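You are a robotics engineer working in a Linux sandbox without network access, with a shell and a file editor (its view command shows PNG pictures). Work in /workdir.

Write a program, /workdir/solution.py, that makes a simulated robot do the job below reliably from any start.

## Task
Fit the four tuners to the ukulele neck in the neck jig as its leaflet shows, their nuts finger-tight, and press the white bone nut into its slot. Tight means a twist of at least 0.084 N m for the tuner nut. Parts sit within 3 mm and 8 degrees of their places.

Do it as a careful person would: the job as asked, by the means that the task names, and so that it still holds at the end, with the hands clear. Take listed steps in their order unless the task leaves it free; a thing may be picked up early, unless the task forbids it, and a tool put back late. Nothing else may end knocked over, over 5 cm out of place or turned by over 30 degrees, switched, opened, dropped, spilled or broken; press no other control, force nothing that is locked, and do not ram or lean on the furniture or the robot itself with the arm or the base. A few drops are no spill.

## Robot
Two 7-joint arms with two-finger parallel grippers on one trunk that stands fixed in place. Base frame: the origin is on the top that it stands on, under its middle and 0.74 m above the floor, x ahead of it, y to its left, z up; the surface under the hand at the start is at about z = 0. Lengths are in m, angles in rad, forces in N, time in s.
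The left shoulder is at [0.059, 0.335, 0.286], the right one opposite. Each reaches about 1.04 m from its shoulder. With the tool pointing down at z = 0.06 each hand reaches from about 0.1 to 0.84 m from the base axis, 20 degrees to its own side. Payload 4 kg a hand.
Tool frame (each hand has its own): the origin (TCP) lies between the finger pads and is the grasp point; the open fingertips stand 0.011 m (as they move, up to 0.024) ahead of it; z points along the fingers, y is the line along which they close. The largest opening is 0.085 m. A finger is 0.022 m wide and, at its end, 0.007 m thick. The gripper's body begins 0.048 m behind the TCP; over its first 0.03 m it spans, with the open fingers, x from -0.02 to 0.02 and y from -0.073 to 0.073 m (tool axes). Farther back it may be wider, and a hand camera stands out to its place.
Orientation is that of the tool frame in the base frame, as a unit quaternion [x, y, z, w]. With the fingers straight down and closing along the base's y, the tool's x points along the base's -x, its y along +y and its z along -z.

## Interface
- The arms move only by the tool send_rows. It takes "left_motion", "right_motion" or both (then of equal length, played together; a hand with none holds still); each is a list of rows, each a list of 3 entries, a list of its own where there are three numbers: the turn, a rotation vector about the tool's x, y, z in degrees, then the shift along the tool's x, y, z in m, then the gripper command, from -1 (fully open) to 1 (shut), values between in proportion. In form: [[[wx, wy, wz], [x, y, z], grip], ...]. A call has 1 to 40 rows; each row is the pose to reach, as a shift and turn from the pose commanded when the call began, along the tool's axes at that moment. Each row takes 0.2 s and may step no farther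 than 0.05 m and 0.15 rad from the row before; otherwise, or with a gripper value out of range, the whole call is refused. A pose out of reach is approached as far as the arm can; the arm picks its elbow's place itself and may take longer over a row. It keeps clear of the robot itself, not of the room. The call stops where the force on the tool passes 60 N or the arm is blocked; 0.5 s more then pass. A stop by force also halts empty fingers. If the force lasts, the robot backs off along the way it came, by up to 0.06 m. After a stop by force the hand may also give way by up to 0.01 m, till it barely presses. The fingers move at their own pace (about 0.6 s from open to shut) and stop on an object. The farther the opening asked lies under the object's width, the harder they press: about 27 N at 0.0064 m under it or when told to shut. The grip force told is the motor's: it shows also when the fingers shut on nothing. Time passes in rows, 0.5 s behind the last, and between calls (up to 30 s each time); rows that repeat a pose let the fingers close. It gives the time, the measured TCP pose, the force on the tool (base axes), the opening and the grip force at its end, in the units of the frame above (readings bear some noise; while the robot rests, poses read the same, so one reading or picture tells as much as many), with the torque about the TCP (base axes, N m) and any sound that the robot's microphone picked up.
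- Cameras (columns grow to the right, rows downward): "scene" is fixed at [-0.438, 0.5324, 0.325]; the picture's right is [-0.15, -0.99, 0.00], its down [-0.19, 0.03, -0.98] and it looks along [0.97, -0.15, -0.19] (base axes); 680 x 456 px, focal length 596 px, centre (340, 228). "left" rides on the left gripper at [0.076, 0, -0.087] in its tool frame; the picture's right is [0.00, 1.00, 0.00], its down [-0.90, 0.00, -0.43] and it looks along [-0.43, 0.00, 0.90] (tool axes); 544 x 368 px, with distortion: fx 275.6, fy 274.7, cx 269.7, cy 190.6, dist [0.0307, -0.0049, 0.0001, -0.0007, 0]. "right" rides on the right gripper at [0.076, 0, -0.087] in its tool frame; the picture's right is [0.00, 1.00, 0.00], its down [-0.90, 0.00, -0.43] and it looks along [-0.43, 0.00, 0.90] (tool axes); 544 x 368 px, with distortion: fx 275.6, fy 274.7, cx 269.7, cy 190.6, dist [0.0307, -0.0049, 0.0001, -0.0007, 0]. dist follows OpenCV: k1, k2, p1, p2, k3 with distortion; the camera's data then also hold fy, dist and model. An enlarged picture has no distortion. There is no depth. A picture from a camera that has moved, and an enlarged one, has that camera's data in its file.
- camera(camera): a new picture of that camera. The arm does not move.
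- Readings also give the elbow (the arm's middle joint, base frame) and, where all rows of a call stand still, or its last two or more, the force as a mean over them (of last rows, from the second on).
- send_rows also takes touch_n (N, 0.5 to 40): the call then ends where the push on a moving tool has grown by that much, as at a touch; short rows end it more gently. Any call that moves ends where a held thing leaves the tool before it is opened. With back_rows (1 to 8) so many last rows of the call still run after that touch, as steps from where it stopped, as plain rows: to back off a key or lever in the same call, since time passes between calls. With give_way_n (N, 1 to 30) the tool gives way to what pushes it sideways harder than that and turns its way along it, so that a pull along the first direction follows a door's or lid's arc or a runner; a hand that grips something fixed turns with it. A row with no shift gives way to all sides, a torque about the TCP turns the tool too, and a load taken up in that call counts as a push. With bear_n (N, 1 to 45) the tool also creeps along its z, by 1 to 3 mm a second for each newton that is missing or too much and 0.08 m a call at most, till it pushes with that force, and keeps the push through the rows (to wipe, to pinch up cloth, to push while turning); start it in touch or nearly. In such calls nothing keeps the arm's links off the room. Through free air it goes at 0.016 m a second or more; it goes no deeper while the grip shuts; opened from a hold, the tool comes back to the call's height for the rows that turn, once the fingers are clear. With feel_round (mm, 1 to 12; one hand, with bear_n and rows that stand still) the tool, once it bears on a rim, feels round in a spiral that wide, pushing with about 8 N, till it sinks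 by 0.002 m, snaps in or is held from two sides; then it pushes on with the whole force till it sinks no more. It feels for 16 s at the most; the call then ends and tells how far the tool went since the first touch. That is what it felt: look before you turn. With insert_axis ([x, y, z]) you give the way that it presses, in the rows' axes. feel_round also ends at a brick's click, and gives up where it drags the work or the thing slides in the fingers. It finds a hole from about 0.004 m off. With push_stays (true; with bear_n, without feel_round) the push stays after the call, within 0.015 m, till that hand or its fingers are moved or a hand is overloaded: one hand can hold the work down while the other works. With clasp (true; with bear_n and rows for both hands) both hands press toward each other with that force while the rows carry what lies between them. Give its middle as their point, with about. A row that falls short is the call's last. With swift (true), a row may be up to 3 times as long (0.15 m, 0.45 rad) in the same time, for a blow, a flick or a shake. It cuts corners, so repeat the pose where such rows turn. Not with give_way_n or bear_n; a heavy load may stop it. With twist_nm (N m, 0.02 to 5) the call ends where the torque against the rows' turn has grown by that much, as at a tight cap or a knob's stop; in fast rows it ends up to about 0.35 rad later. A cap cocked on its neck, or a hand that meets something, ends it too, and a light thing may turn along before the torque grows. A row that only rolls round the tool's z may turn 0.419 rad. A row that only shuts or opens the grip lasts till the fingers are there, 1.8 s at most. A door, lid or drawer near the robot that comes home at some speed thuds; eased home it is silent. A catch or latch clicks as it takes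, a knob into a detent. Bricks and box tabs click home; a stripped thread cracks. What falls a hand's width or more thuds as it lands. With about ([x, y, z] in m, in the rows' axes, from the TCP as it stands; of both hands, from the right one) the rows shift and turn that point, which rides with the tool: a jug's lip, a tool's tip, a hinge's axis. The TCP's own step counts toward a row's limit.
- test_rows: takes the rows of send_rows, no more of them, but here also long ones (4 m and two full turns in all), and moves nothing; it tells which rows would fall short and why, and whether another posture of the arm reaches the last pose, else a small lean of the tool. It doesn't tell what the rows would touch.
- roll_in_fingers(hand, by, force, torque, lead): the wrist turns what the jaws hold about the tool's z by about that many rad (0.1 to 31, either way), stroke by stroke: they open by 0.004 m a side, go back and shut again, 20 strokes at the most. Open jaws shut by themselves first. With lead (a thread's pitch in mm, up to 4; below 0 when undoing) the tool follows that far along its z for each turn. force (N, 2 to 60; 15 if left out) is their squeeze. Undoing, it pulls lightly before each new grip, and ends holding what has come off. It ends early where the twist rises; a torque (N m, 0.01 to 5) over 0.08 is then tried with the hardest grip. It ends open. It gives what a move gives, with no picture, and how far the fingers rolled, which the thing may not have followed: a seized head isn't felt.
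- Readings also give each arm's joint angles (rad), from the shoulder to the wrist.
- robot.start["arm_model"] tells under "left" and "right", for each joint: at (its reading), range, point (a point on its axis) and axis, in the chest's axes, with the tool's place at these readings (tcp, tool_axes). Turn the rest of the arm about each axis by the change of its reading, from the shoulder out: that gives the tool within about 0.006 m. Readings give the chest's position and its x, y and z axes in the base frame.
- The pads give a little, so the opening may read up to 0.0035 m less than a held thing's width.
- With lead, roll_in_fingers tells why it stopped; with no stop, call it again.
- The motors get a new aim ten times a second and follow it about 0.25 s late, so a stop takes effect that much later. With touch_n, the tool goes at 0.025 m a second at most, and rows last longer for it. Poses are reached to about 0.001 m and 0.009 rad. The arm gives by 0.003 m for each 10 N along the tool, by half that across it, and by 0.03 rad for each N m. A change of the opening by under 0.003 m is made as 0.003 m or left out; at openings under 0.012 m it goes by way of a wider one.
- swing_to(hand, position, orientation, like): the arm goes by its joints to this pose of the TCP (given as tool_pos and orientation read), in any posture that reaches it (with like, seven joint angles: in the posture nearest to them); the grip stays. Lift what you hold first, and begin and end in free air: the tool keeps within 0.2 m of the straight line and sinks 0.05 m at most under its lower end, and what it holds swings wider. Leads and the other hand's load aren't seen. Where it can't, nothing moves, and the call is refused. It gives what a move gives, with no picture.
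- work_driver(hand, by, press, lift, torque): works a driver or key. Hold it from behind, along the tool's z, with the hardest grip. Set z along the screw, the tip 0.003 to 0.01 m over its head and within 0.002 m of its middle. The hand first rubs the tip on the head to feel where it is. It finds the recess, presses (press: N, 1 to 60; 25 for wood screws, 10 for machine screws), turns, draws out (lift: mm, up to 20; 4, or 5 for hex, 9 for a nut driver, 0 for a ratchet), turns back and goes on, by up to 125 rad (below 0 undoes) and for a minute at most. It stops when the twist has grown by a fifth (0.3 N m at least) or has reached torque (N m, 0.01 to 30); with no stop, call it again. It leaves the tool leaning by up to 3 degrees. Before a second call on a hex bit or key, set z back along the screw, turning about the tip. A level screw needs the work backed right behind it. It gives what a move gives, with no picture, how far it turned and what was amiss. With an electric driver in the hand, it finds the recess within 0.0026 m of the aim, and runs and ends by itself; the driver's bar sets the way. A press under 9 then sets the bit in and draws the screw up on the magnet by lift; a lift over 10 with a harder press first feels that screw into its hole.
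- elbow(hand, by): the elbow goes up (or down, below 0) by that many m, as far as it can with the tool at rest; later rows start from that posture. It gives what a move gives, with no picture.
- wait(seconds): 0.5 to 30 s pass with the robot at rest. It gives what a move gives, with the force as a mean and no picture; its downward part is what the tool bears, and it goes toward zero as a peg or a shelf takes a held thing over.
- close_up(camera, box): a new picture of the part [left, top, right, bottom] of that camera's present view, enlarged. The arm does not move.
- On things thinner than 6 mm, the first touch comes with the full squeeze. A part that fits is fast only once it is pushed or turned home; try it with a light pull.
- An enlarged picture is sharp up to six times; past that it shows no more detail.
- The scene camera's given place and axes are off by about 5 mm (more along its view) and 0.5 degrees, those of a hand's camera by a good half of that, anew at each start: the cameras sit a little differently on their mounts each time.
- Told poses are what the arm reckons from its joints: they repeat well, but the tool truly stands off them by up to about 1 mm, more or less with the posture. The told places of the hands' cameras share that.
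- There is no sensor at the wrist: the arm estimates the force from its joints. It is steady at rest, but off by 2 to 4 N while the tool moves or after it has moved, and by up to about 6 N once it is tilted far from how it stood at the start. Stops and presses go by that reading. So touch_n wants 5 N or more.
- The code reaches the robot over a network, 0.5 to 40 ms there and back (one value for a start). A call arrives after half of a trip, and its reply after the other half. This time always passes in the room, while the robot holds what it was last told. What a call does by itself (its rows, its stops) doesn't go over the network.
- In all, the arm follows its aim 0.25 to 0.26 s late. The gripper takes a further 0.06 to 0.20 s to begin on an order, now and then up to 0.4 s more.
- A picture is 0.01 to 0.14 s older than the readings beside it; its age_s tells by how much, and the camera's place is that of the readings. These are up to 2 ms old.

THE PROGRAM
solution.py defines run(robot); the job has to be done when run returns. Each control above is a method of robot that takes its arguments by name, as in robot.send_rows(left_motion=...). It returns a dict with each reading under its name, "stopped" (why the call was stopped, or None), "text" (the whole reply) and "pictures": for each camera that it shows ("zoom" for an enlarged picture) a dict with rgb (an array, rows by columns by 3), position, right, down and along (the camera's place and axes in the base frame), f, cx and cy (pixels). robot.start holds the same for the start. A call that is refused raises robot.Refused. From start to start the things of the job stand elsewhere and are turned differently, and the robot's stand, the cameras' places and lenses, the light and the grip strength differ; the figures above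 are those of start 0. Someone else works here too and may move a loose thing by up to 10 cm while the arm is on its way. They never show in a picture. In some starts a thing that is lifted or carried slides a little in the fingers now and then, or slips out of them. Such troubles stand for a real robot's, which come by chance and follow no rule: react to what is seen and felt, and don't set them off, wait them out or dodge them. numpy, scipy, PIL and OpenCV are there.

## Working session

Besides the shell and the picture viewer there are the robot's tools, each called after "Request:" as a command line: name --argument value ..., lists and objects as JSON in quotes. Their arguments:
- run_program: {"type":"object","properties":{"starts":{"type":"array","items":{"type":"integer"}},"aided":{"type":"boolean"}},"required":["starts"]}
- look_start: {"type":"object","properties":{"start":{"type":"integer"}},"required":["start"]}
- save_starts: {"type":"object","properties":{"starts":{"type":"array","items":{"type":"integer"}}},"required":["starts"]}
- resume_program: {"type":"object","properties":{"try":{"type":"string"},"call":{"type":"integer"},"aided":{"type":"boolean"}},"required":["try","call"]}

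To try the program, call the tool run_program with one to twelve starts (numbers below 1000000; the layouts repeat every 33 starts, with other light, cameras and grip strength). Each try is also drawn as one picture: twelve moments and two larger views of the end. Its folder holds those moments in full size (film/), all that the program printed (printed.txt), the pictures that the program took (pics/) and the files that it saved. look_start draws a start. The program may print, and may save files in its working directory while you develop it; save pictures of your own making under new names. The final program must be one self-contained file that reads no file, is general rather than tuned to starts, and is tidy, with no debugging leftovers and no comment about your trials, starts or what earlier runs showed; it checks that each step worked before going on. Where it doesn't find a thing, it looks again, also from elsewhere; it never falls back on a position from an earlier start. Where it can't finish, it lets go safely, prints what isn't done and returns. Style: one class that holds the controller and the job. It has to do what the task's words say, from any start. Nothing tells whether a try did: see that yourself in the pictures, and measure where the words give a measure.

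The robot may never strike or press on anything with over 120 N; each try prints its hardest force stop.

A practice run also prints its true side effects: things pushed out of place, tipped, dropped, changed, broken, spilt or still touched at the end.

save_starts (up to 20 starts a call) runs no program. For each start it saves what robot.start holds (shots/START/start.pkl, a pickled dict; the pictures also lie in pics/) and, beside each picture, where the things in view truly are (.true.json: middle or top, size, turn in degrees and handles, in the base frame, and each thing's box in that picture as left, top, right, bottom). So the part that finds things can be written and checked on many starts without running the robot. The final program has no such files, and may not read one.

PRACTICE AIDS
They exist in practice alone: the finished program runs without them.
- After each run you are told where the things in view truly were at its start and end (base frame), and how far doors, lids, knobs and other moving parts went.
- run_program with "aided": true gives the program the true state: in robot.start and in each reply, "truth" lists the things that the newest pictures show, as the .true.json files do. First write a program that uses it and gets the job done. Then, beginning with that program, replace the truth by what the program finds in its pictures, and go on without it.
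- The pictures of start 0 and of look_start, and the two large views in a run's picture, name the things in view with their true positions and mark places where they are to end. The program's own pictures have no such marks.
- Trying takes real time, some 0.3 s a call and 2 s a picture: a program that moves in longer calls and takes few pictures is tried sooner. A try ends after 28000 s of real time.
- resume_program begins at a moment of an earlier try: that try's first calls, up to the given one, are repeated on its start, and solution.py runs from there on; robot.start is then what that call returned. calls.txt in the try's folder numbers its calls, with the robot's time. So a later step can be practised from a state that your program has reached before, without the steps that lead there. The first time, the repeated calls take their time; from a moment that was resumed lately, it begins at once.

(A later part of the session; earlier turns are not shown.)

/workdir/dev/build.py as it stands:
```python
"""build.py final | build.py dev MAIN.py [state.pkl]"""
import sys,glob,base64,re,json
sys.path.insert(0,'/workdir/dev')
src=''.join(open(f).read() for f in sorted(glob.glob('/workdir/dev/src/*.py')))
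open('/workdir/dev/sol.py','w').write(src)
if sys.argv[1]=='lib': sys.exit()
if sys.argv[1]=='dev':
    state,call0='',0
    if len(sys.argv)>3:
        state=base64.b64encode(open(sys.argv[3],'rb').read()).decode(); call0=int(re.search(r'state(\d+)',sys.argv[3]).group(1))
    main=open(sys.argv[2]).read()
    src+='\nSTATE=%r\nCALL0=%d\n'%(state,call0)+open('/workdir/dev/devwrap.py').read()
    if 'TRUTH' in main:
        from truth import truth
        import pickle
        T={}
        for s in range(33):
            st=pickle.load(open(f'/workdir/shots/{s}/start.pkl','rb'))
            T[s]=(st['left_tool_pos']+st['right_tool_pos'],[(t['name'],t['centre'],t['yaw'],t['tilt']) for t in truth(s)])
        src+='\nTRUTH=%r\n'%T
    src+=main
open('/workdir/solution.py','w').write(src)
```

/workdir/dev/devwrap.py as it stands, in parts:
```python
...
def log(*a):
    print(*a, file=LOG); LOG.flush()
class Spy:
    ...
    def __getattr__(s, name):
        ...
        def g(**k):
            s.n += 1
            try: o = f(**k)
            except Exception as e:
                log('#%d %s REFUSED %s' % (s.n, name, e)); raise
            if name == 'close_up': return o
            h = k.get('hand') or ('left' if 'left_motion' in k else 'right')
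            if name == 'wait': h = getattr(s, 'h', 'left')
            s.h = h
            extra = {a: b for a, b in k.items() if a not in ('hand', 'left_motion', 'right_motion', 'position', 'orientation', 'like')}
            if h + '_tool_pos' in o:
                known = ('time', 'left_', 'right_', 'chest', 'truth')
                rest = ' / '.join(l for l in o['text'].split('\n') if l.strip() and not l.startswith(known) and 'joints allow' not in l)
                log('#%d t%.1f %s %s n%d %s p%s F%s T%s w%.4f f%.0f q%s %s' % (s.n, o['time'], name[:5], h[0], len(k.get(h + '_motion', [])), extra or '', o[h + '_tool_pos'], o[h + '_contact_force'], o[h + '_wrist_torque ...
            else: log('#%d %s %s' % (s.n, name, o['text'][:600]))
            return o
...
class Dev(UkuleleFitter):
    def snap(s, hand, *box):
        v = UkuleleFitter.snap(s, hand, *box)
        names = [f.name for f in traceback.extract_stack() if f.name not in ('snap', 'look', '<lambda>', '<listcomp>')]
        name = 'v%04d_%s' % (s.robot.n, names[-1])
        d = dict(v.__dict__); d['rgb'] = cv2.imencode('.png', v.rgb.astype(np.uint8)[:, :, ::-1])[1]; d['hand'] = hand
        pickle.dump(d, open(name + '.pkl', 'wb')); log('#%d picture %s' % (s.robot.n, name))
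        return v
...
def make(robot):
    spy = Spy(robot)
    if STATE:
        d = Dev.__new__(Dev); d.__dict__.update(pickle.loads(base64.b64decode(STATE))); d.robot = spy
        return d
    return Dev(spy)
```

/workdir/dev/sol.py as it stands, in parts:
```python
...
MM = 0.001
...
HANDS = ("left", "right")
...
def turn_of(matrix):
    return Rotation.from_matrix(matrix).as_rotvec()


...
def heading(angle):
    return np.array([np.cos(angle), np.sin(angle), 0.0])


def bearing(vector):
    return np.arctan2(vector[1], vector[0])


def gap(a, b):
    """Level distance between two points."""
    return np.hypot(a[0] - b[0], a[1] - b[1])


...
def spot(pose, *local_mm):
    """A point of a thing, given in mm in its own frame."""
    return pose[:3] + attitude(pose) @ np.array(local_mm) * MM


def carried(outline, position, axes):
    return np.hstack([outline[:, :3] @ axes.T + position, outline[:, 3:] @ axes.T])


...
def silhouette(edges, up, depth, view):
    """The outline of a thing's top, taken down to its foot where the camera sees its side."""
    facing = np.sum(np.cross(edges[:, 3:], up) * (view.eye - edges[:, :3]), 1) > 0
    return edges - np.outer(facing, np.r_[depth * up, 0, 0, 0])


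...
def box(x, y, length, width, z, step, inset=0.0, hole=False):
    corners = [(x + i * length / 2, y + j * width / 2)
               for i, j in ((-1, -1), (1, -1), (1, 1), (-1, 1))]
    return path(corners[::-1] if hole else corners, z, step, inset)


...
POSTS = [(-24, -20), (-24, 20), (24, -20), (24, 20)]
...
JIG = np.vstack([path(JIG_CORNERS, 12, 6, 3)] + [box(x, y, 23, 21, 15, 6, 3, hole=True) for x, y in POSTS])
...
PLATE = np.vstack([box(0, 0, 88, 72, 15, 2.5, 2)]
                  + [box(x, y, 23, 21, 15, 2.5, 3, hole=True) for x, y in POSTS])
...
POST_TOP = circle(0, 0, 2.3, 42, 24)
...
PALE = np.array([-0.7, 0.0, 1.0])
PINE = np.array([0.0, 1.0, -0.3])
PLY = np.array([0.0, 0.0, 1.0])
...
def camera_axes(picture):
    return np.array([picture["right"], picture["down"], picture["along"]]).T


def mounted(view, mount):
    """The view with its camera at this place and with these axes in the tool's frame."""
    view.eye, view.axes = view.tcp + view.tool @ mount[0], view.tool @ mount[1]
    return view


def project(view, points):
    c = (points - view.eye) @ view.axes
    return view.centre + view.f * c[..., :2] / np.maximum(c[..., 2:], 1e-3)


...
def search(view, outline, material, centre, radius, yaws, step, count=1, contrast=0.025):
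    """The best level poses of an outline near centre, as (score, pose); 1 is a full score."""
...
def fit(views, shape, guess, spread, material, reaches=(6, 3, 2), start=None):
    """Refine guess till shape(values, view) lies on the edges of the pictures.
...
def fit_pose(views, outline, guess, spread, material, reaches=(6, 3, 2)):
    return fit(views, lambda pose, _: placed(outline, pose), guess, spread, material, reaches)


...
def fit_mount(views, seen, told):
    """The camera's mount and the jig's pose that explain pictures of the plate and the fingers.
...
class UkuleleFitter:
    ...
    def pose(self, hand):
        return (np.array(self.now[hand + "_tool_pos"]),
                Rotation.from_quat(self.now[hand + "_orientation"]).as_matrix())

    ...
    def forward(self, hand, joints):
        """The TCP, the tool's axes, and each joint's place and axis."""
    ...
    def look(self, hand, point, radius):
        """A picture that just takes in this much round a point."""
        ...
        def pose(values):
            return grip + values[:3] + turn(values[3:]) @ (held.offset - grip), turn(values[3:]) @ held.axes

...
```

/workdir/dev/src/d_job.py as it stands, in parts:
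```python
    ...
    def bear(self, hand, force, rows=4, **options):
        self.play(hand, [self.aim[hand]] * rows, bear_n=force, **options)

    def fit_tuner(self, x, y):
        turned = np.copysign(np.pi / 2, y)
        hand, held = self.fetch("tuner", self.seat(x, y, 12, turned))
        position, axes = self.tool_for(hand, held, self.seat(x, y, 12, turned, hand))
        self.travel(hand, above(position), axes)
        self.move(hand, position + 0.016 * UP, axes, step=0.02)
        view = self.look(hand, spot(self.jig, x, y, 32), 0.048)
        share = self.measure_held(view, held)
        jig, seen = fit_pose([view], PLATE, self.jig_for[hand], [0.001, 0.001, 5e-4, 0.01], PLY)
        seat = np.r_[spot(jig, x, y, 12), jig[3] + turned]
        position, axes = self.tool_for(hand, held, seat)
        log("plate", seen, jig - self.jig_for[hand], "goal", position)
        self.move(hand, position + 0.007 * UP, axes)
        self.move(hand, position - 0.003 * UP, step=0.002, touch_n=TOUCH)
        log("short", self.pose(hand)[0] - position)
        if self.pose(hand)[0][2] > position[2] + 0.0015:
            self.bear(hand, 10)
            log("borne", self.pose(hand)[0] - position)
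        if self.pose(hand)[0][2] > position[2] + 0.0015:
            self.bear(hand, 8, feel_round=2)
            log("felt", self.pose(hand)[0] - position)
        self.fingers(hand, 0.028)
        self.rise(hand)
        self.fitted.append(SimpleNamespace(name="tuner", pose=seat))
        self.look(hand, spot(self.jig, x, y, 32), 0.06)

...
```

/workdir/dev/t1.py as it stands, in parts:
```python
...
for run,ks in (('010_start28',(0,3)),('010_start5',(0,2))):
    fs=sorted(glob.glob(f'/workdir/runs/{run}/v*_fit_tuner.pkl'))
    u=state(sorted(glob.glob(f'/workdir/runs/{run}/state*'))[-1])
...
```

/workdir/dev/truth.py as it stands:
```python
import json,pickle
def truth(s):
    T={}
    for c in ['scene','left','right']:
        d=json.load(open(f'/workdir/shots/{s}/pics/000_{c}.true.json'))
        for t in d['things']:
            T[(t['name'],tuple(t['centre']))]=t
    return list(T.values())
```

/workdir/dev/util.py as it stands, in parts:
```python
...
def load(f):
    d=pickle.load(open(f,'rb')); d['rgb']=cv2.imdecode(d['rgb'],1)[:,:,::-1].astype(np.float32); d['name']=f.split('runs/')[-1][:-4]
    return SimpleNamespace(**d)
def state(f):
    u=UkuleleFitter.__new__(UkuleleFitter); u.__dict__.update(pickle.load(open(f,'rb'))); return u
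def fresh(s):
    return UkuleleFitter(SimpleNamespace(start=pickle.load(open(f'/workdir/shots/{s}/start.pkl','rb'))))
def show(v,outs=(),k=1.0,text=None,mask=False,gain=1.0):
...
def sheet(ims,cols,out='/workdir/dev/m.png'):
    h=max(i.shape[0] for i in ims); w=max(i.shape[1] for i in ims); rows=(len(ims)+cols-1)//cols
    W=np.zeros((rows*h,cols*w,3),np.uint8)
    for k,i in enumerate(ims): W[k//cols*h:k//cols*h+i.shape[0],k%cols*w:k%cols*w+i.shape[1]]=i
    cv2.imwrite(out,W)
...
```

View /workdir/dev/m.png

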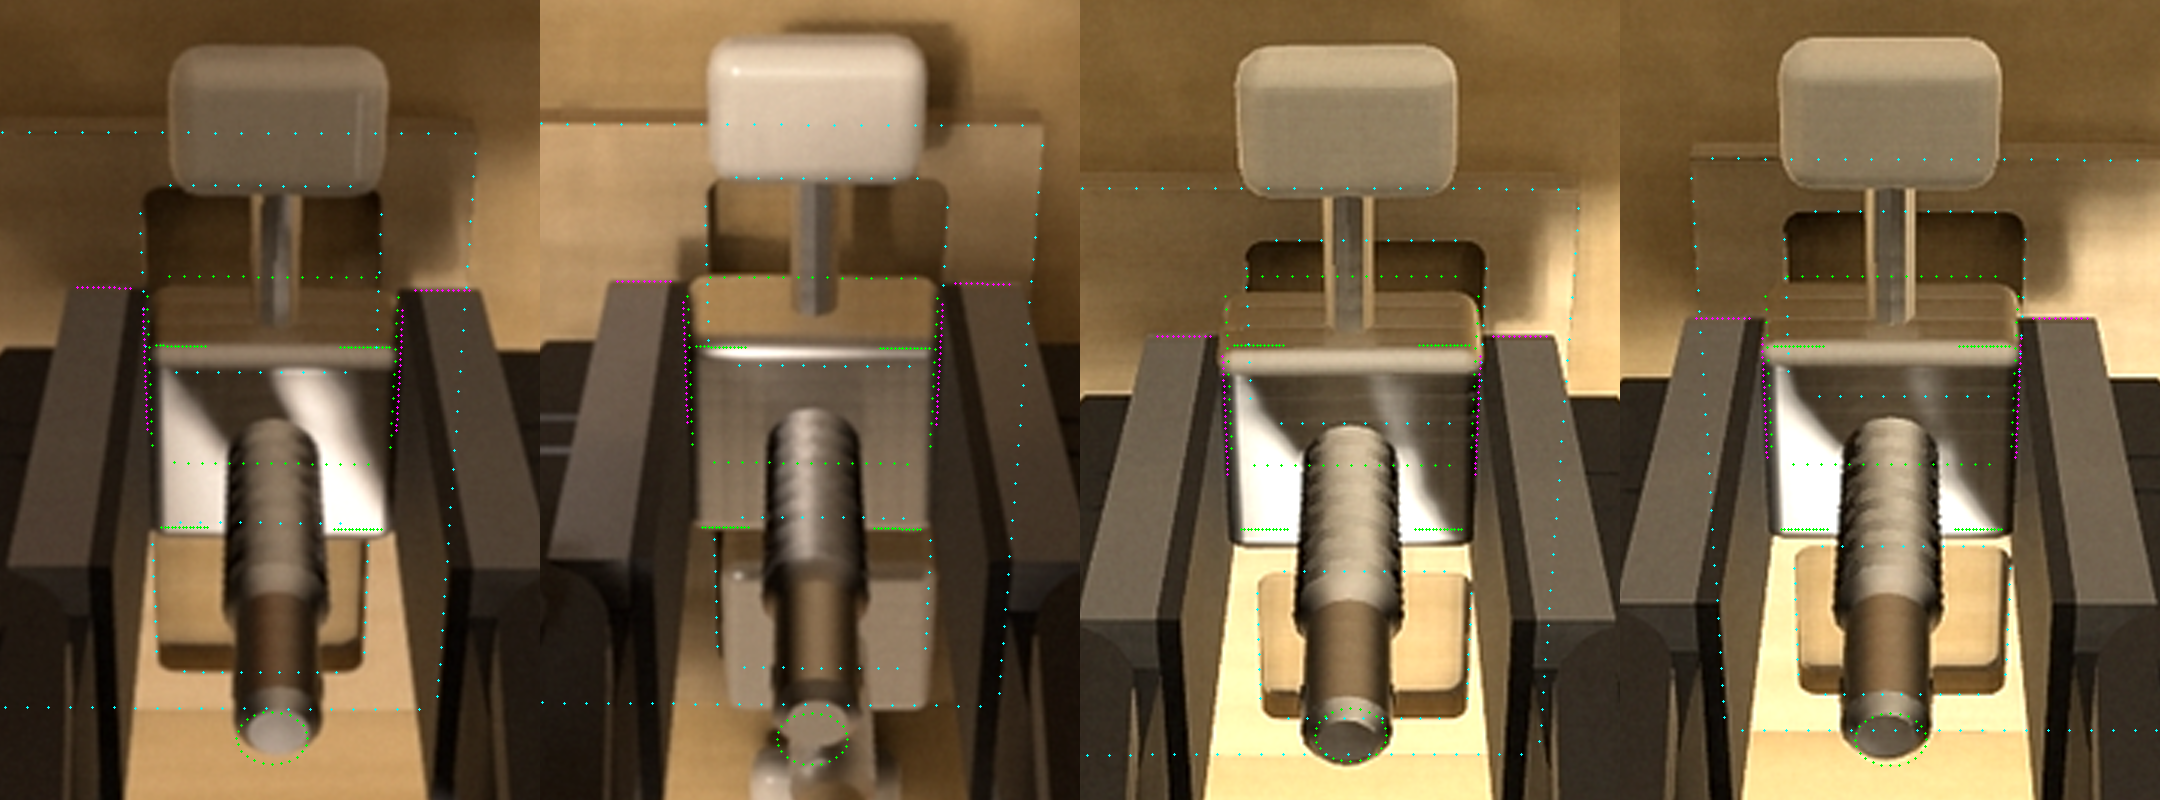

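```bash
cd /workdir/dev; python3 - <<'EOF'
s=open('devwrap.py').read()
s=s.replace('''            if name == 'close_up': return o
''','''            if 'truth' in o and name in ('close_up', 'camera'): s.truth = o['truth']
            if name == 'close_up': return o
''')
s=s.replace('''        pickle.dump(d, open(name''','''        d['truth'] = self_truth = s.robot.__dict__.get('truth')
        for t in self_truth or []:
            c = np.array(t.get('centre', t.get('middle', [9, 9, 9])))
            if gap(c, v.tcp) < (0.06 if 'neck' in t['name'] else 0.022): log('   truth', {k: b for k, b in t.items() if k not in ('box', 'size', 'handles', 'boxes')}, 'rel tcp', (c - v.tcp) @ v.tool * 1000)
        pickle.dump(d, open(name''')
open('devwrap.py','w').write(s)
s=open('src/d_job.py').read()
s=s.replace('''        log("short", self.pose(hand)[0] - position)
        if self.pose(hand)[0][2] > position[2] + 0.0015:
            self.bear(hand, 10)
            log("borne", self.pose(hand)[0] - position)
''','''        log("short", self.pose(hand)[0] - position)
        self.look(hand, spot(self.jig, x, y, 22), 0.03)
''').replace('''            log("felt", self.pose(hand)[0] - position)
''','''            log("felt", self.pose(hand)[0] - position)
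            self.look(hand, spot(self.jig, x, y, 22), 0.03)
''')
open('src/d_job.py','w').write(s)
EOF
cat > m3.py <<'EOF'
def run(robot):
    d = make(robot)
    for x, y in POSTS[:2]:
        d.fit_tuner(x, y)
EOF
python3 build.py dev m3.py ../runs/010_start28/state0024.pkl; head -c 900 ../shots/28/*/*left*.true.json; sed -n 20,30p ../runs/010_start28/calls.txt
```

```text
{"time_s": 0.0, "things": [{"name": "ukulele neck", "centre": [0.436, 0.234, 0.011], "size": [0.376, 0.074, 0.021], "yaw": -88.0, "tilt": 0, "foot_top_z": [0.0, 0.021], "box": [-5, 21, 343, 98]}, {"name": "ukulele tuner", "centre": [0.1, -0.091, 0.021], "size": [0.022, 0.044, 0.042], "yaw": -70.0, "tilt": 0, "foot_top_z": [0.0, 0.042]}, {"name": "brass tuner washer", "centre": [0.4, -0.042, 0.015], "size": [0.016, 0.016, 0.002], "yaw": -93.0, "tilt": 0, "foot_top_z": [0.014, 0.016]}, {"name": "ukulele tuner", "centre": [0.118, -0.025, 0.021], "size": [0.022, 0.044, 0.042], "yaw": -128.0, "tilt": 0, "foot_top_z": [0.0, 0.042]}, {"name": "brass tuner washer", "centre": [0.4, -0.08, 0.015], "size": [0.016, 0.016, 0.002], "yaw": -90.0, "tilt": 0, "foot_top_z": [0.014, 0.016]}, {"name": "ukulele tuner", "centre": [0.267, -0.242, 0.021], "size": [0.022, 0.044, 0.042], "yaw": 49.0, "tilt": 0, "20 61.3 s close_up
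21 63.4 s close_up
22 67.2 s swing_to
23 67.2 s close_up
24 69.0 s close_up
25 71.8 s send_rows
26 74.1 s swing_to
27 74.1 s close_up
28 75.7 s send_rows
29 79.2 s send_rows
30 80.3 s send_rows
```

Request:
resume_program --try "010_start28" --call 24 --aided true

```text
start 28: the program ran to its end; ended at 146 s after 37 calls; force stops 0; side effects: none; picture: runs/011_start28/film.png
truly, at the start (base frame, m): ukulele neck middle [0.436, 0.234, 0.011], turned -88.0 degrees; ukulele tuner middle [0.1, -0.091, 0.021], turned -70.0 degrees; brass tuner washer middle [0.4, -0.042, 0.015], turned -93.0 degrees; ukulele tuner middle [0.118, -0.025, 0.021], turned -128.0 degrees; brass tuner washer middle [0.4, -0.08, 0.015], turned -90.0 degrees; ukulele tuner middle [0.267, -0.242, 0.021], turned 49.0 degrees; brass tuner washer middle [0.395, -0.118, 0.015], turned -94.0 degrees; ukulele tuner middle [0.342, -0.048, 0.021], turned -153.0 degrees; brass tuner washer middle [0.411, -0.158, 0.013], turned -74.0 degrees; tuner nut middle [0.446, -0.159, 0.003], turned -29.0 degrees; tuner nut middle [0.237, -0.051, 0.003], turned 94.0 degrees; tuner nut middle [0.21, -0.258, 0.003], turned 41.0 degrees; tuner nut middle [0.222, 0.064, 0.003], turned 131.0 degrees; white bone nut middle [0.117, 0.053, 0.005], turned -49.0 degrees; tuner leaflet middle [0.609, 0.095, 0.133], turned -86.0 degrees; maple spacer middle [0.362, -0.35, 0.016], turned -90.0 degrees
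truly, at the end (base frame, m): ukulele neck middle [0.436, 0.234, 0.011], turned -88.0 degrees; ukulele tuner middle [0.1, -0.091, 0.021], turned -70.0 degrees; brass tuner washer middle [0.4, -0.042, 0.015], turned -93.0 degrees; ukulele tuner middle [0.118, -0.025, 0.021], turned -128.0 degrees; brass tuner washer middle [0.4, -0.08, 0.015], turned -90.0 degrees; ukulele tuner middle [0.288, 0.067, 0.033], turned 89.0 degrees; brass tuner washer middle [0.395, -0.118, 0.015], turned -94.0 degrees; ukulele tuner middle [0.352, 0.066, 0.033], turned -91.0 degrees; brass tuner washer middle [0.411, -0.158, 0.013], turned -74.0 degrees; tuner nut middle [0.446, -0.159, 0.003], turned -29.0 degrees; tuner nut middle [0.237, -0.051, 0.003], turned 94.0 degrees; tuner nut middle [0.21, -0.258, 0.003], turned 41.0 degrees; tuner nut middle [0.222, 0.064, 0.003], turned 131.0 degrees; white bone nut middle [0.117, 0.053, 0.005], turned -49.0 degrees; tuner leaflet middle [0.609, 0.095, 0.133], turned -86.0 degrees; bar magnet middle [0.32, -0.35, 0.016], turned -90.0 degrees
```

```bash
cd /workdir; cut -c1-250 runs/011_start28/log.txt | head -60; python3 dev/util.py 4 1 runs/011_start28/v*fit_tuner.pkl
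```

```text
#25 t70.2 send_ l n1  p[0.3189, -0.1766, 0.2934] F[-1.7, 0.3, -2.6] T w0.0707 f0 q[1.02, 0.54, -0.06, 1.18, -0.05, 1.29, 0.52] 
#26 t72.5 swing l n0  p[0.3364, -0.0397, 0.0916] F[0.0, 0.4, 0.8] T w0.0707 f0 q[0.93, 0.62, 0.0, 1.76, 0.0, 0.76, 0.12] 
   truth {'name': 'ukulele tuner', 'centre': [0.342, -0.048, 0.021], 'yaw': -153.0, 'tilt': 0, 'foot_top_z': [0.0, 0.042]} rel tcp [ 8.6513 -2.1966 70.8758]
#27 picture v0027_pinpoint
pinpoint tuner True [ 0.3361 -0.0396  0.      5.236 ] [ 0.3361 -0.0393  0.     11.4662]
grasp left tuner cost 0.0 [ 0.3361 -0.0393  0.028 ] z axis [ 0.  0. -1.]
#28 t74.0 send_ l n1  p[0.3354, -0.0392, 0.0867] F[0.6, 0.7, 0.5] T w0.0308 f0 q[0.92, 0.63, -0.01, 1.76, 0.01, 0.76, 0.17] 
#29 t77.6 send_ l n15 {'touch_n': 7.0} p[0.3361, -0.0393, 0.028] F[-0.6, 0.2, -0.3] T[-0.01, 0.0, 0.03] w0.0308 f0 q[0.91, 0.74, -0.02, 1.8, 0.01, 0.61, 0.16] 
#30 t78.7 send_ l n1  p[0.336, -0.0393, 0.0279] F[-0.4, 0.3, -0.6] T w0.0220 f35 q[0.92, 0.74, -0.01, 1.8, 0.02, 0.6, 0.15] 
#31 t80.2 send_ l n5  p[0.3364, -0.0393, 0.0921] F[-1.4, -0.1, -2.3] T w0.0220 f35 q[0.91, 0.62, -0.02, 1.76, 0.02, 0.77, 0.16] 
grasped True
#32 t83.6 swing l n0  p[0.3402, 0.0645, 0.0919] F[-0.9, -0.2, -0.9] T w0.0220 f35 q[0.76, 0.5, 0.0, 2.01, 0.0, 0.63, -0.75] 
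#33 t84.5 send_ l n2  p[0.3403, 0.0649, 0.0559] F[-1.3, -0.3, -0.9] T w0.0220 f35 q[0.76, 0.58, 0.0, 2.04, -0.0, 0.52, -0.75] 
   truth {'name': 'ukulele tuner', 'centre': [0.35, 0.065, 0.049], 'yaw': -90.0, 'tilt': 0, 'foot_top_z': [0.028, 0.07]} rel tcp [ 9.0637 -2.8336  7.2258]
#34 picture v0034_fit_tuner
held tuner 0.5 [-1.4899 -0.     -0.      0.     -0.      0.    ]
plate 0.6386675711794091 [ 0.0002 -0.0012  0.0001 -0.0003] goal [0.3418 0.0634 0.0398]
#35 t85.3 send_ l n1  p[0.3414, 0.0635, 0.0468] F[-2.2, 0.1, -1.0] T w0.0220 f35 q[0.76, 0.6, 0.0, 2.04, -0.0, 0.5, -0.75] 
#36 t87.0 send_ l n6 {'touch_n': 7.0} p[0.3419, 0.0634, 0.0434] F[-1.4, 0.8, -0.3] T[0.05, -0.11, 0.09] w0.0220 f35 q[0.76, 0.61, 0.0, 2.05, -0.0, 0.49, -0.75] stopped in row 6 (left hand): the force on the tool changed by as much as was asked; the c
short [0.0001 0.     0.0036]
   truth {'name': 'ukulele tuner', 'centre': [0.352, 0.063, 0.036], 'yaw': -90.0, 'tilt': 0, 'foot_top_z': [0.015, 0.058]} rel tcp [ 9.2715 -2.082   7.718 ]
#37 picture v0037_fit_tuner
#38 t103.9 send_ l n4 {'bear_n': 8, 'feel_round': 2} p[0.3422, 0.0663, 0.04] F[-1.0, -2.1, 7.8] T[0.04, -0.15, 0.22] w0.0220 f34 q[0.75, 0.62, 0.0, 2.05, -0.0, 0.48, -0.73] the left tool went since the first touch: [0.0003, 0.0029, -0.0034]
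felt [0.0004 0.0029 0.0002]
   truth {'name': 'ukulele tuner', 'centre': [0.352, 0.066, 0.033], 'yaw': -91.0, 'tilt': 0, 'foot_top_z': [0.012, 0.054]} rel tcp [ 9.004  -2.1633  7.1649]
#39 picture v0039_fit_tuner
#40 t105.8 send_ l n1  p[0.3421, 0.0662, 0.0401] F[-1.6, -0.1, -0.6] T w0.0281 f0 q[0.75, 0.62, 0.0, 2.05, -0.0, 0.47, -0.73] 
#41 t106.8 send_ l n2  p[0.3404, 0.0689, 0.0885] F[-1.2, 0.8, -1.1] T w0.0281 f0 q[0.76, 0.5, 0.01, 2.03, -0.01, 0.61, -0.74] 
   truth {'name': 'ukulele tuner', 'centre': [0.352, 0.066, 0.033], 'yaw': -91.0, 'tilt': 0, 'foot_top_z': [0.012, 0.054]} rel tcp [10.6551  0.0705 55.9624]
#42 picture v0042_fit_tuner
#43 t108.0 send_ l n1  p[0.341, 0.0682, 0.0883] F[-1.4, 0.8, 0.1] T w0.0703 f0 q[0.75, 0.5, 0.01, 2.02, -0.01, 0.62, -0.74] 
#44 t108.7 send_ l n1  p[0.3408, 0.0683, 0.0919] F[-1.6, 0.9, -0.8] T w0.0703 f0 q[0.75, 0.5, 0.01, 2.02, -0.01, 0.63, -0.74] 
#45 t111.8 swing l n0  p[0.2768, -0.2495, 0.0917] F[-0.7, 0.8, -0.8] T w0.0703 f0 q[1.2, 0.93, -0.03, 1.09, 0.02, 1.12, -0.6] 
   truth {'name': 'ukulele tuner', 'centre': [0.267, -0.242, 0.021], 'yaw': 49.0, 'tilt': 0, 'foot_top_z': [0.0, 0.042]} rel tcp [-13.1463  -2.3752  71.2276]
#46 picture v0046_pinpoint
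pinpoint tuner True [ 0.277  -0.2496  0.      2.5133] [ 0.2754 -0.2525 -0.      8.6828]
grasp left tuner cost 0.0 [ 0.2754 -0.2525  0.028 ] z axis [ 0.  0. -1.]
#47 t113.3 send_ l n1  p[0.2758, -0.2526, 0.087] F[-0.1, 0.4, 0.0] T w0.0312 f0 q[1.19, 0.94, -0.05, 1.09, 0.04, 1.12, -0.5] 
#48 t116.9 send_ l n15 {'touch_n': 7.0} p[0.276, -0.253, 0.0282] F[-1.4, 0.0, 0.2] T[0.17, -0.12, 0.03] w0.0312 f0 q[1.19, 1.02, -0.05, 1.13, 0.05, 1.0, -0.51] 
#49 t117.8 send_ l n1  p[0.2759, -0.253, 0.0282] F[-1.4, -0.4, 0.4] T w0.0220 f34 q[1.19, 1.02, -0.05, 1.12, 0.05, 1.0, -0.5] 
#50 t119.3 send_ l n5  p[0.2756, -0.2524, 0.0919] F[-0.7, -0.9, -3.0] T w0.0220 f35 q[1.19, 0.93, -0.06, 1.08, 0.05, 1.13, -0.5] 
grasped True
#51 t122.7 swing l n0  p[0.3005, 0.0654, 0.0921] F[-0.4, -0.5, -1.1] T w0.0220 f35 q[0.84, 0.45, 0.02, 2.1, -0.01, 0.59, -0.81] 
#52 t123.6 send_ l n2  p[0.3011, 0.0643, 0.0552] F[0.2, -0.2, -1.3] T w0.0220 f35 q[0.84, 0.55, 0.02, 2.13, -0.02, 0.47, -0.81] 
   truth {'name': 'ukulele tuner', 'centre': [0.286, 0.065, 0.048], 'yaw': 90.0, 'tilt': 0, 'foot_top_z': [0.027, 0.069]} rel tcp [-15.5258  -3.119    7.7754]
#53 picture v0053_fit_tuner
held tuner 0.52 [-1.1386  0.     -0.      0.     -0.     -0.    ]
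plate 0.6803425913293041 [ 0.0001 -0.0012  0.0003 -0.002 ] goal [0.302  0.0635 0.0402]
#54 t124.4 send_ l n1  p[0.3022, 0.063, 0.0471] F[0.1, 0.9, -0.5] T w0.0220 f35 q[0.84, 0.57, 0.01, 2.13, -0.02, 0.44, -0.8] 
#55 t125.9 send_ l n5 {'touch_n': 7.0} p[0.3024, 0.0631, 0.0438] F[0.9, 1.0, -1.1] T[-0.08, 0.25, 0.08] w0.0220 f35 q[0.83, 0.57, 0.01, 2.14, -0.02, 0.43, -0.8] stopped in row 5 (left hand): the force on the tool changed by as much as was asked; the 
short [ 0.0004 -0.0004  0.0036]
   truth {'name': 'ukulele tuner', 'centre': [0.288, 0.063, 0.036], 'yaw': 89.0, 'tilt': 0, 'foot_top_z': [0.015, 0.058]} rel tcp [-14.8085  -2.0041   7.9989]
#56 picture v0056_fit_tuner
#57 t143.1 send_ l n4 {'bear_n': 8, 'feel_round': 2} p[0.3022, 0.0664, 0.0401] F[-0.5, -4.0, 6.0] T[0.15, -0.09, 0.27] w0.0220 f35 q[0.83, 0.58, 0.01, 2.15, -0.02, 0.41, -0.78] the left tool went since the first touch: [-0.0002, 0.0033, -0.0034]
felt [ 0.0002  0.0029 -0.0001]
   truth {'name': 'ukulele tuner', 'centre': [0.288, 0.067, 0.033], 'yaw': 89.0, 'tilt': 0, 'foot_top_z': [0.012, 0.054]} rel tcp [-14.8808  -2.7256   7.5226]
#58 picture v0058_fit_tuner
#59 t144.5 send_ l n1  p[0.3022, 0.0663, 0.0401] F[-1.1, -0.9, -1.7] T w0.0281 f0 q[0.83, 0.58, 0.01, 2.15, -0.02, 0.41, -0.78] 
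#60 t145.5 send_ l n2  p[0.3006, 0.0693, 0.0883] F[-1.5, -0.5, -1.9] T w0.0281 f0 q[0.84, 0.46, 0.03, 2.12, -0.02, 0.56, -0.8] 
   truth {'name': 'ukulele tuner', 'centre': [0.288, 0.067, 0.033], 'yaw': 89.0, 'tilt': 0, 'foot_top_z': [0.012, 0.054]} rel tcp [-13.0774  -0.2294  55.7722]
```

View /workdir/dev/m.png

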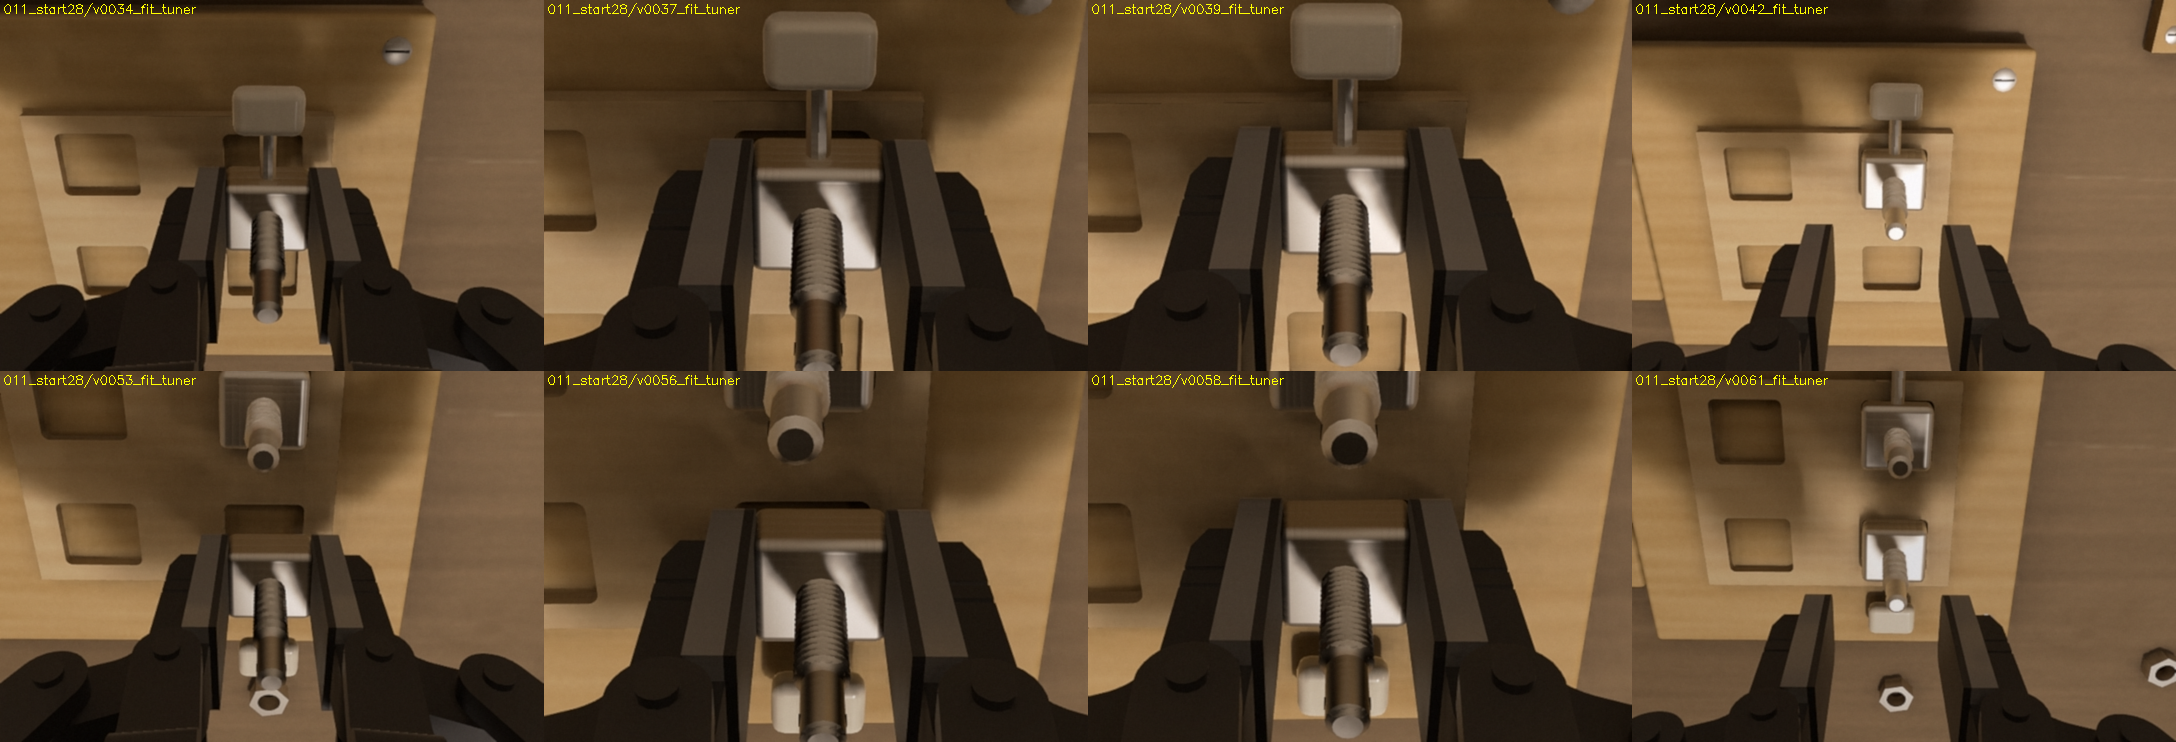

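```bash
cd /workdir/dev; python3 - <<'EOF'
from util import *
for s in (28,6,5,0,1):
    st=pickle.load(open(f'/workdir/shots/{s}/start.pkl','rb')); u=fresh(s)
    for h in HANDS:
        tcp,tool=u.forward(h,u.arms[h]['at'])[:2]; p,a=u.pose(h); pic=st['pictures'][h]
        print(s,h,(tcp-p)*1000,turn_of(tool@a.T)*1000,u.told_mount[h][0],a.T@(pic['position']-p), turn_of(a.T@camera_axes(pic)))
print(st['chest axes'],st['chest position'],st['pictures']['left']['position'],st['pictures']['left']['right'])
for run in ('010_start28','010_start5','010_start6','010_start0'):
    L=open(f'/workdir/runs/{run}/log.txt').read().split('\n'); last={}
    for l in L:
        m=re.match(r'#\d+ t\S+ \S+ (\w) n.*? p(\[[^\]]*\])',l)
        if m: last[m.group(1)]=np.array(eval(m.group(2)))
        m=re.match(r'#\d+ picture (\S+)',l)
        if m and ('calib' in l or 'fit_tuner' in l):
            v=load(f'/workdir/runs/{run}/{m.group(1)}.pkl'); print(run,m.group(1),v.hand,(v.tcp-last[v.hand[0]])@v.tool*1000)
EOF
```

```text
28 left [ 0.2 -0.2  0.1] [-0.6 -0.4  0.1] [ 0.076  -0.001  -0.0865] [ 0.0758 -0.0012 -0.0866] [-0.3461 -0.3499  1.5425]
28 right [ 0.  -0.3  0.2] [-0.6  0.3  0.1] [ 0.076  -0.0005 -0.0862] [ 0.076  -0.0008 -0.0864] [-0.3462 -0.3491  1.5427]
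6 left [ 0.1  0.  -0.1] [ 0.2515 -0.5971  1.0013] [ 0.0754 -0.0003 -0.0858] [ 0.0753 -0.0004 -0.0856] [-0.3489 -0.3496  1.5407]
6 right [0.1 0.  0.1] [-0.6012 -0.5988  1.3   ] [ 0.0757 -0.0001 -0.0863] [ 0.0757 -0.0001 -0.0864] [-0.3479 -0.3499  1.5399]
5 left [ 0.2 -0.1  0.3] [-0.5001  0.0998 -0.2999] [ 0.076   0.0012 -0.0863] [ 0.0758  0.0011 -0.0866] [-0.3479 -0.3475  1.5427]
5 right [ 0.2 -0.1  0. ] [-0.1997  1.     -0.3002] [ 0.0761  0.0008 -0.0861] [ 0.0758  0.0007 -0.0862] [-0.3477 -0.3469  1.5435]
0 left [-0.2  0.2 -0.1] [-0.7     0.7993 -0.8007] [ 0.075  -0.0002 -0.0866] [ 0.0751  0.0002 -0.0866] [-0.3466 -0.35    1.5447]
0 right [ 0.1 -0.1  0.1] [ 0.2997 -0.3003  1.3   ] [ 0.0755  0.0003 -0.0862] [ 0.0754  0.     -0.0863] [-0.3487 -0.3495  1.5427]
1 left [ 0.1 -0.2  0.2] [ 1.      1.0999 -1.1001] [ 0.0755  0.001  -0.0863] [ 0.0753  0.0008 -0.0866] [-0.3476 -0.3476  1.544 ]
1 right [ 0.  -0.1  0.1] [ 0.6 -0.7 -0.4] [ 0.0758  0.0009 -0.0862] [ 0.0759  0.0008 -0.0862] [-0.3487 -0.3491  1.5432]
[[1.0, 0.0, 0.0], [0.0, 1.0, 0.0], [0.0, 0.0, 1.0]] [0.0001, -0.0001, 0.286] [0.3751 0.0935 0.3596] [-0.0007  1.     -0.0017]
010_start28 v0011_calibrate left [-0.8671  1.4969 -0.4187]
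010_start28 v0013_calibrate left [ 1.128   1.74   -0.2305]
010_start28 v0015_calibrate left [ 0.1626  0.045  -0.1127]
010_start28 v0034_fit_tuner left [ 0.5995  2.5395 -0.4127]
010_start28 v0041_fit_tuner left [ 0.6577  2.2659 -0.1162]
010_start28 v0051_fit_tuner left [ 0.7119  2.4031 -0.5753]
010_start28 v0058_fit_tuner left [ 0.638   2.4548 -0.1055]
010_start28 v0069_fit_tuner left [ 0.8676  2.2158 -0.5093]
010_start28 v0076_fit_tuner left [ 0.9571  2.4675 -0.2713]
010_start28 v0087_fit_tuner left [-0.0611 -0.0647  0.0113]
010_start28 v0092_fit_tuner left [-0.2046  0.095  -0.1114]
010_start5 v0011_calibrate left [-0.1721  0.0632 -0.3412]
010_start5 v0015_calibrate left [-0.8627 -2.3405 -0.5554]
010_start5 v0017_calibrate left [ 1.6833 -1.732  -0.5621]
010_start5 v0046_fit_tuner left [ 0.8768 -2.4048 -0.5   ]
010_start5 v0053_fit_tuner left [ 0.5094 -2.8913 -0.6362]
010_start5 v0063_fit_tuner left [ 0.9984 -2.5394 -0.4812]
010_start5 v0070_fit_tuner left [ 0.7509 -2.5254 -0.3369]
010_start5 v0080_fit_tuner left [ 0.6052 -2.4192 -0.1787]
010_start5 v0087_fit_tuner left [ 0.516  -2.4858 -0.4579]
010_start5 v0093_calibrate right [-0.7621 -0.0231 -0.4832]
010_start5 v0095_calibrate right [ 1.0191 -1.0002 -0.433 ]
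010_start5 v0097_calibrate right [-0.306  -1.3983 -0.4899]
010_start5 v0107_fit_tuner right [ 0.5457 -1.7047 -0.4386]
010_start5 v0114_fit_tuner right [ 0.5559 -1.6641 -0.4749]
010_start6 v0011_calibrate left [-0.3907  0.1077 -0.248 ]
010_start6 v0013_calibrate left [ 1.213  -0.0221 -0.3316]
010_start6 v0015_calibrate left [ 0.461   1.618  -0.4233]
010_start6 v0034_fit_tuner left [-0.3877  0.1025 -0.2844]
010_start6 v0041_fit_tuner left [-0.499   0.1306 -0.335 ]
010_start6 v0052_fit_tuner left [ 1.7241  0.8601 -0.1582]
010_start6 v0059_fit_tuner left [ 1.5517  0.6647 -0.1098]
010_start6 v0075_fit_tuner left [1.5845 1.0648 0.0947]
010_start6 v0082_fit_tuner left [ 1.4947  0.6782 -0.2277]
010_start6 v0093_fit_tuner left [ 1.6502  0.8185 -0.0509]
010_start6 v0100_fit_tuner left [1.8442 0.7399 0.0157]
010_start0 v0017_calibrate left [0.0728 0.7685 0.0307]
010_start0 v0019_calibrate left [2.7479 0.5778 0.118 ]
010_start0 v0021_calibrate left [ 1.0856 -0.8459  0.1428]
010_start0 v0045_fit_tuner left [ 0.5744  1.0796 -0.1417]
010_start0 v0052_fit_tuner left [0.2036 1.1608 0.1844]
010_start0 v0063_fit_tuner left [ 2.1913 -0.6679  0.1325]
010_start0 v0070_fit_tuner left [ 2.1506 -0.7829  0.0712]
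010_start0 v0081_fit_tuner left [ 2.6018 -0.2884  0.0547]
010_start0 v0088_fit_tuner left [ 2.1506 -0.4408  0.2203]
010_start0 v0099_fit_tuner left [ 2.1669 -0.3179  0.0436]
010_start0 v0104_fit_tuner left [ 2.165  -0.4655 -0.0599]
```

```bash
cd /workdir/dev; python3 - <<'EOF'
from util import *
for run in ('010_start28','010_start5','010_start6','010_start0'):
    for f in sorted(glob.glob(f'/workdir/runs/{run}/state*')):
        u=state(f); n=f[-8:-4]; g=glob.glob(f'/workdir/runs/{run}/v{n}_*')
        if g:
            v=load(g[0]); p,a=u.pose(v.hand); print(run,n,v.hand,np.round(turn_of(v.tool@a.T)*1000,1),round(np.degrees(bearing(-a[:,0]))))
# recalibrate with told TCP
for run in sorted(glob.glob('/workdir/runs/010_*')):
    u=state(sorted(glob.glob(run+'/state*'))[-1]); last={}; V={}
    for l in open(run+'/log.txt'):
        m=re.match(r'#\d+ t\S+ \S+ (\w) n.*? p(\[[^\]]*\])',l)
        if m: last[m.group(1)]=np.array(eval(m.group(2)))
        m=re.match(r'#\d+ picture (\S+)',l)
        if m and 'calib' in l:
            v=load(f'{run}/{m.group(1)}.pkl'); v.tcp=last[v.hand[0]]; V.setdefault(v.hand,[]).append(v)
    for hand,views in V.items():
        j=u.jig_for[hand]; seen=[]
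        for v in views:
            mounted(v,u.told_mount[hand])
            rough = search(v, JIG, PINE, j, 0.04, j[3] + np.radians(np.arange(-6, 7, 1.5)), 0.001)[0][1]
            seen.append(fit_pose([v], PLATE, rough, [0.003, 0.003, 0.008, 0.03], PLY, (12, 6, 3, 2))[0])
        M,J,share=fit_mount(views,seen,u.told_mount[hand]); T=u.told_mount[hand]; out=[]
        for v in views:
            mounted(v,M); p=fit_pose([v],PLATE,J,[0.003,0.003,0.003,0.03],PLY)[0]; out.append(np.round((p-J)*1000,1))
        print(run[-11:],hand[0],np.round((M[0]-T[0])*1000,1),np.round(turn_of(M[1]@T[1].T)*1000,1),J,'sh %.2f'%share,*out)
EOF
```

```text
010_start28 0024 left [-0.7  3.2 -1.2] 90
010_start28 0041 left [-4.8  1.9 -0.8] -180
010_start28 0058 left [-3.4  3.7  0.8] 180
010_start28 0076 left [-3.2  4.4 -0.1] -179
010_start28 0092 left [-0.5 -1.2 -0.1] 0
010_start28 0112 left [-0.1  2.7  0.5] 90
010_start5 0026 left [ 2.9 -1.3 -0.6] 90
010_start5 0053 left [2.  1.8 0.6] -179
010_start5 0070 left [2.8 1.8 0.2] -180
010_start5 0087 left [ 2.7  2.3 -1.1] 180
010_start5 0114 right [1.4 2.9 0. ] -180
010_start5 0135 right [ 1.9  0.1 -0.2] 90
010_start6 0024 left [-2.3 -1.5  1.1] -89
010_start6 0041 left [ 1.  -1.2 -0.4] 1
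010_start6 0059 left [-2.  -1.   0.7] -179
010_start6 0082 left [-1.1  1.  -0.7] -180
010_start6 0100 left [-1.5 -1.2  0.4] -177
010_start6 0121 left [-0.1  2.5  0. ] 90
010_start0 0030 left [-1.6  0.6  1.9] -135
010_start0 0052 left [ 0.1 -0.7 -0.6] -44
010_start0 0070 left [-1.   2.1 -0.6] 137
010_start0 0088 left [-1.5 -0.3  0.2] 135
010_start0 0104 left [0.5 1.5 0.4] 135
010_start0 0163 left [-0.6 -1.4 -0.3] 45
/010_start0 l [ 0.9 -2.1 -2.7] [-3.1  0.5 -2.7] [ 0.6085  0.438  -0.0002  0.7882] sh 0.97 [-0.2  0.1 -0.3  0.1] [ 0.  -0.2  0.1 -0.4] [0.1 0.1 0.  0.1]
010_start28 l [-0.9 -0.3  0.3] [ 4.3 -0.4 -4.7] [ 0.32    0.0897 -0.0002  1.5703] sh 0.98 [-0.   0.1  0.   0. ] [ 0.1 -0.1  0.  -0.5] [-0.1 -0.1 -0.   0.6]
/010_start5 l [ 2.4 -0.1 -0.6] [-0.3  0.7 -1.7] [0.17   0.0408 0.     1.5711] sh 0.96 [ 0.1  0.   0.  -0.7] [ 0.  -0.1  0.1  0.3] [-0.1  0.1 -0.1  0.3]
/010_start5 r [ 0.7  0.5 -4. ] [-1.3 -2.9  2.1] [ 0.1701  0.0403 -0.0003  1.5715] sh 0.78 [-0.1 -0.1 -0.2 -0.4] [ 0.  -0.1 -0.   0.9] [ 0.1  0.1  0.1 -0. ]
/010_start6 l [ 6.3  0.7 -6.2] [ 6.8  0.3 -0.4] [ 0.3205 -0.0109 -0.0005  1.5822] sh 0.97 [-0.2 -0.1 -0.   0.9] [ 0.2  0.2 -0.2 -0.7] [ 0.  -0.1  0.1 -0.3]
```

```bash
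cd /workdir/dev; cat > t7.py <<'EOF'
from util import *
def rounded(edges,up,depth,radius,view):
    edges=silhouette(edges,up,depth,view)
    n=np.cross(edges[:,3:],view.eye-edges[:,:3]); n/=np.linalg.norm(n,axis=1,keepdims=True)
    return edges+np.c_[radius*n,0*n]
V=[];X=[];S=[]
for run in sorted(glob.glob('/workdir/runs/010_*')):
    fs=sorted(glob.glob(f'{run}/v*_fit_tuner.pkl'))[::2]
    L=[l for l in open(f'{run}/log.txt') if l.startswith('held tuner')]
    u=state(sorted(glob.glob(f'{run}/state*'))[-1])
    for f,l,(x,y) in zip(fs,L,POSTS):
        v=load(f); V.append(v); X.append(float(l.split('[')[1].split()[0])*MM)
        d=heading(u.jig[3]+np.copysign(np.pi/2,y))@v.tool[:,0]; S.append(np.sign(d))
def pose(k,x): return V[k].tcp+V[k].tool@[x,0,0.0283], V[k].tool@np.diag([S[k],-S[k],-1])
def shape(val,v):
    k=[v is w for w in V].index(True); p,a=pose(k,val[5+k]); x0,w,z0,z1,r=val[:5]
    E=box((x0+34)/2,0,34-x0-2*r,w-2*r,z1-r,1e9,0)[:0]
    hx,hy,cx=(34-x0)/2-r,w/2-r,(x0+34)/2
    rows=[]
    for t in np.linspace(-1,1,8):
        rows+=[[cx+t*hx,-hy,z1-r,1,0,0],[cx+t*hx,hy,z1-r,-1,0,0]]
        y=t*hy if S[k]>0 and False else np.sign(t)*(3.5+abs(t)*(hy-3.5))
        rows+=[[cx+hx,y,z1-r,0,1,0],[cx-hx,y,z1-r,0,-1,0]]
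    E=np.array(rows)*[MM,MM,MM,1,1,1]
    return rounded(carried(E,p,a),a[:,2],(z1-z0-2*r)*MM,r*MM,v)
g=np.r_[22,17,2,8,2,np.array(X)-0.0005]
val,sh=fit(V,shape,g,np.r_[0.5,0.5,1,1,1,[0.002]*len(V)],PALE,(8,5,3,2,2))
print(val[:5],sh,np.round((val[5:]-X)*1000,1),S)
ims=[]
for k,v in enumerate(V[:8]):
    p,a=pose(k,val[5+k]); E=carried(np.vstack([POST_TOP,box(0,0,20,22,0,1.5,2)[[i for i in range(50) if i<50]],box(0,0,20,22,10,1.5,2)]),p,a)
    im=show(v,[shape(val,v),E],k=2.2,gain=1.2); c=project(v,E[:,:3].mean(0))*2.2
    x0=int(c[0]-200); y0=int(max(0,c[1]-300)); ims.append(im[y0:y0+620,x0:x0+400])
sheet(ims,4)
EOF
python3 t7.py
```

```text
[21.2387 16.8908  3.8539  7.4331  2.0692] 0.8048161484981838 [-0.5 -1.  -0.5 -1.9 -0.4 -1.5 -0.8  0.8 -0.7 -1.7  0.1 -1.7 -0.4 -0.9 -0.3 -1.8] [np.float64(-1.0), np.float64(-1.0), np.float64(1.0), np.float64(-1.0), np.float64(1.0), np.float64(-1.0), np.float64(1.0), np.float64(1.0), np.float64(1.0), np.float64(-1.0), np.float64(1.0), np.float64(-1.0), np.float64(-1.0), np.float64(-1.0), np.float64(1.0), np.float64(-1.0)]
```

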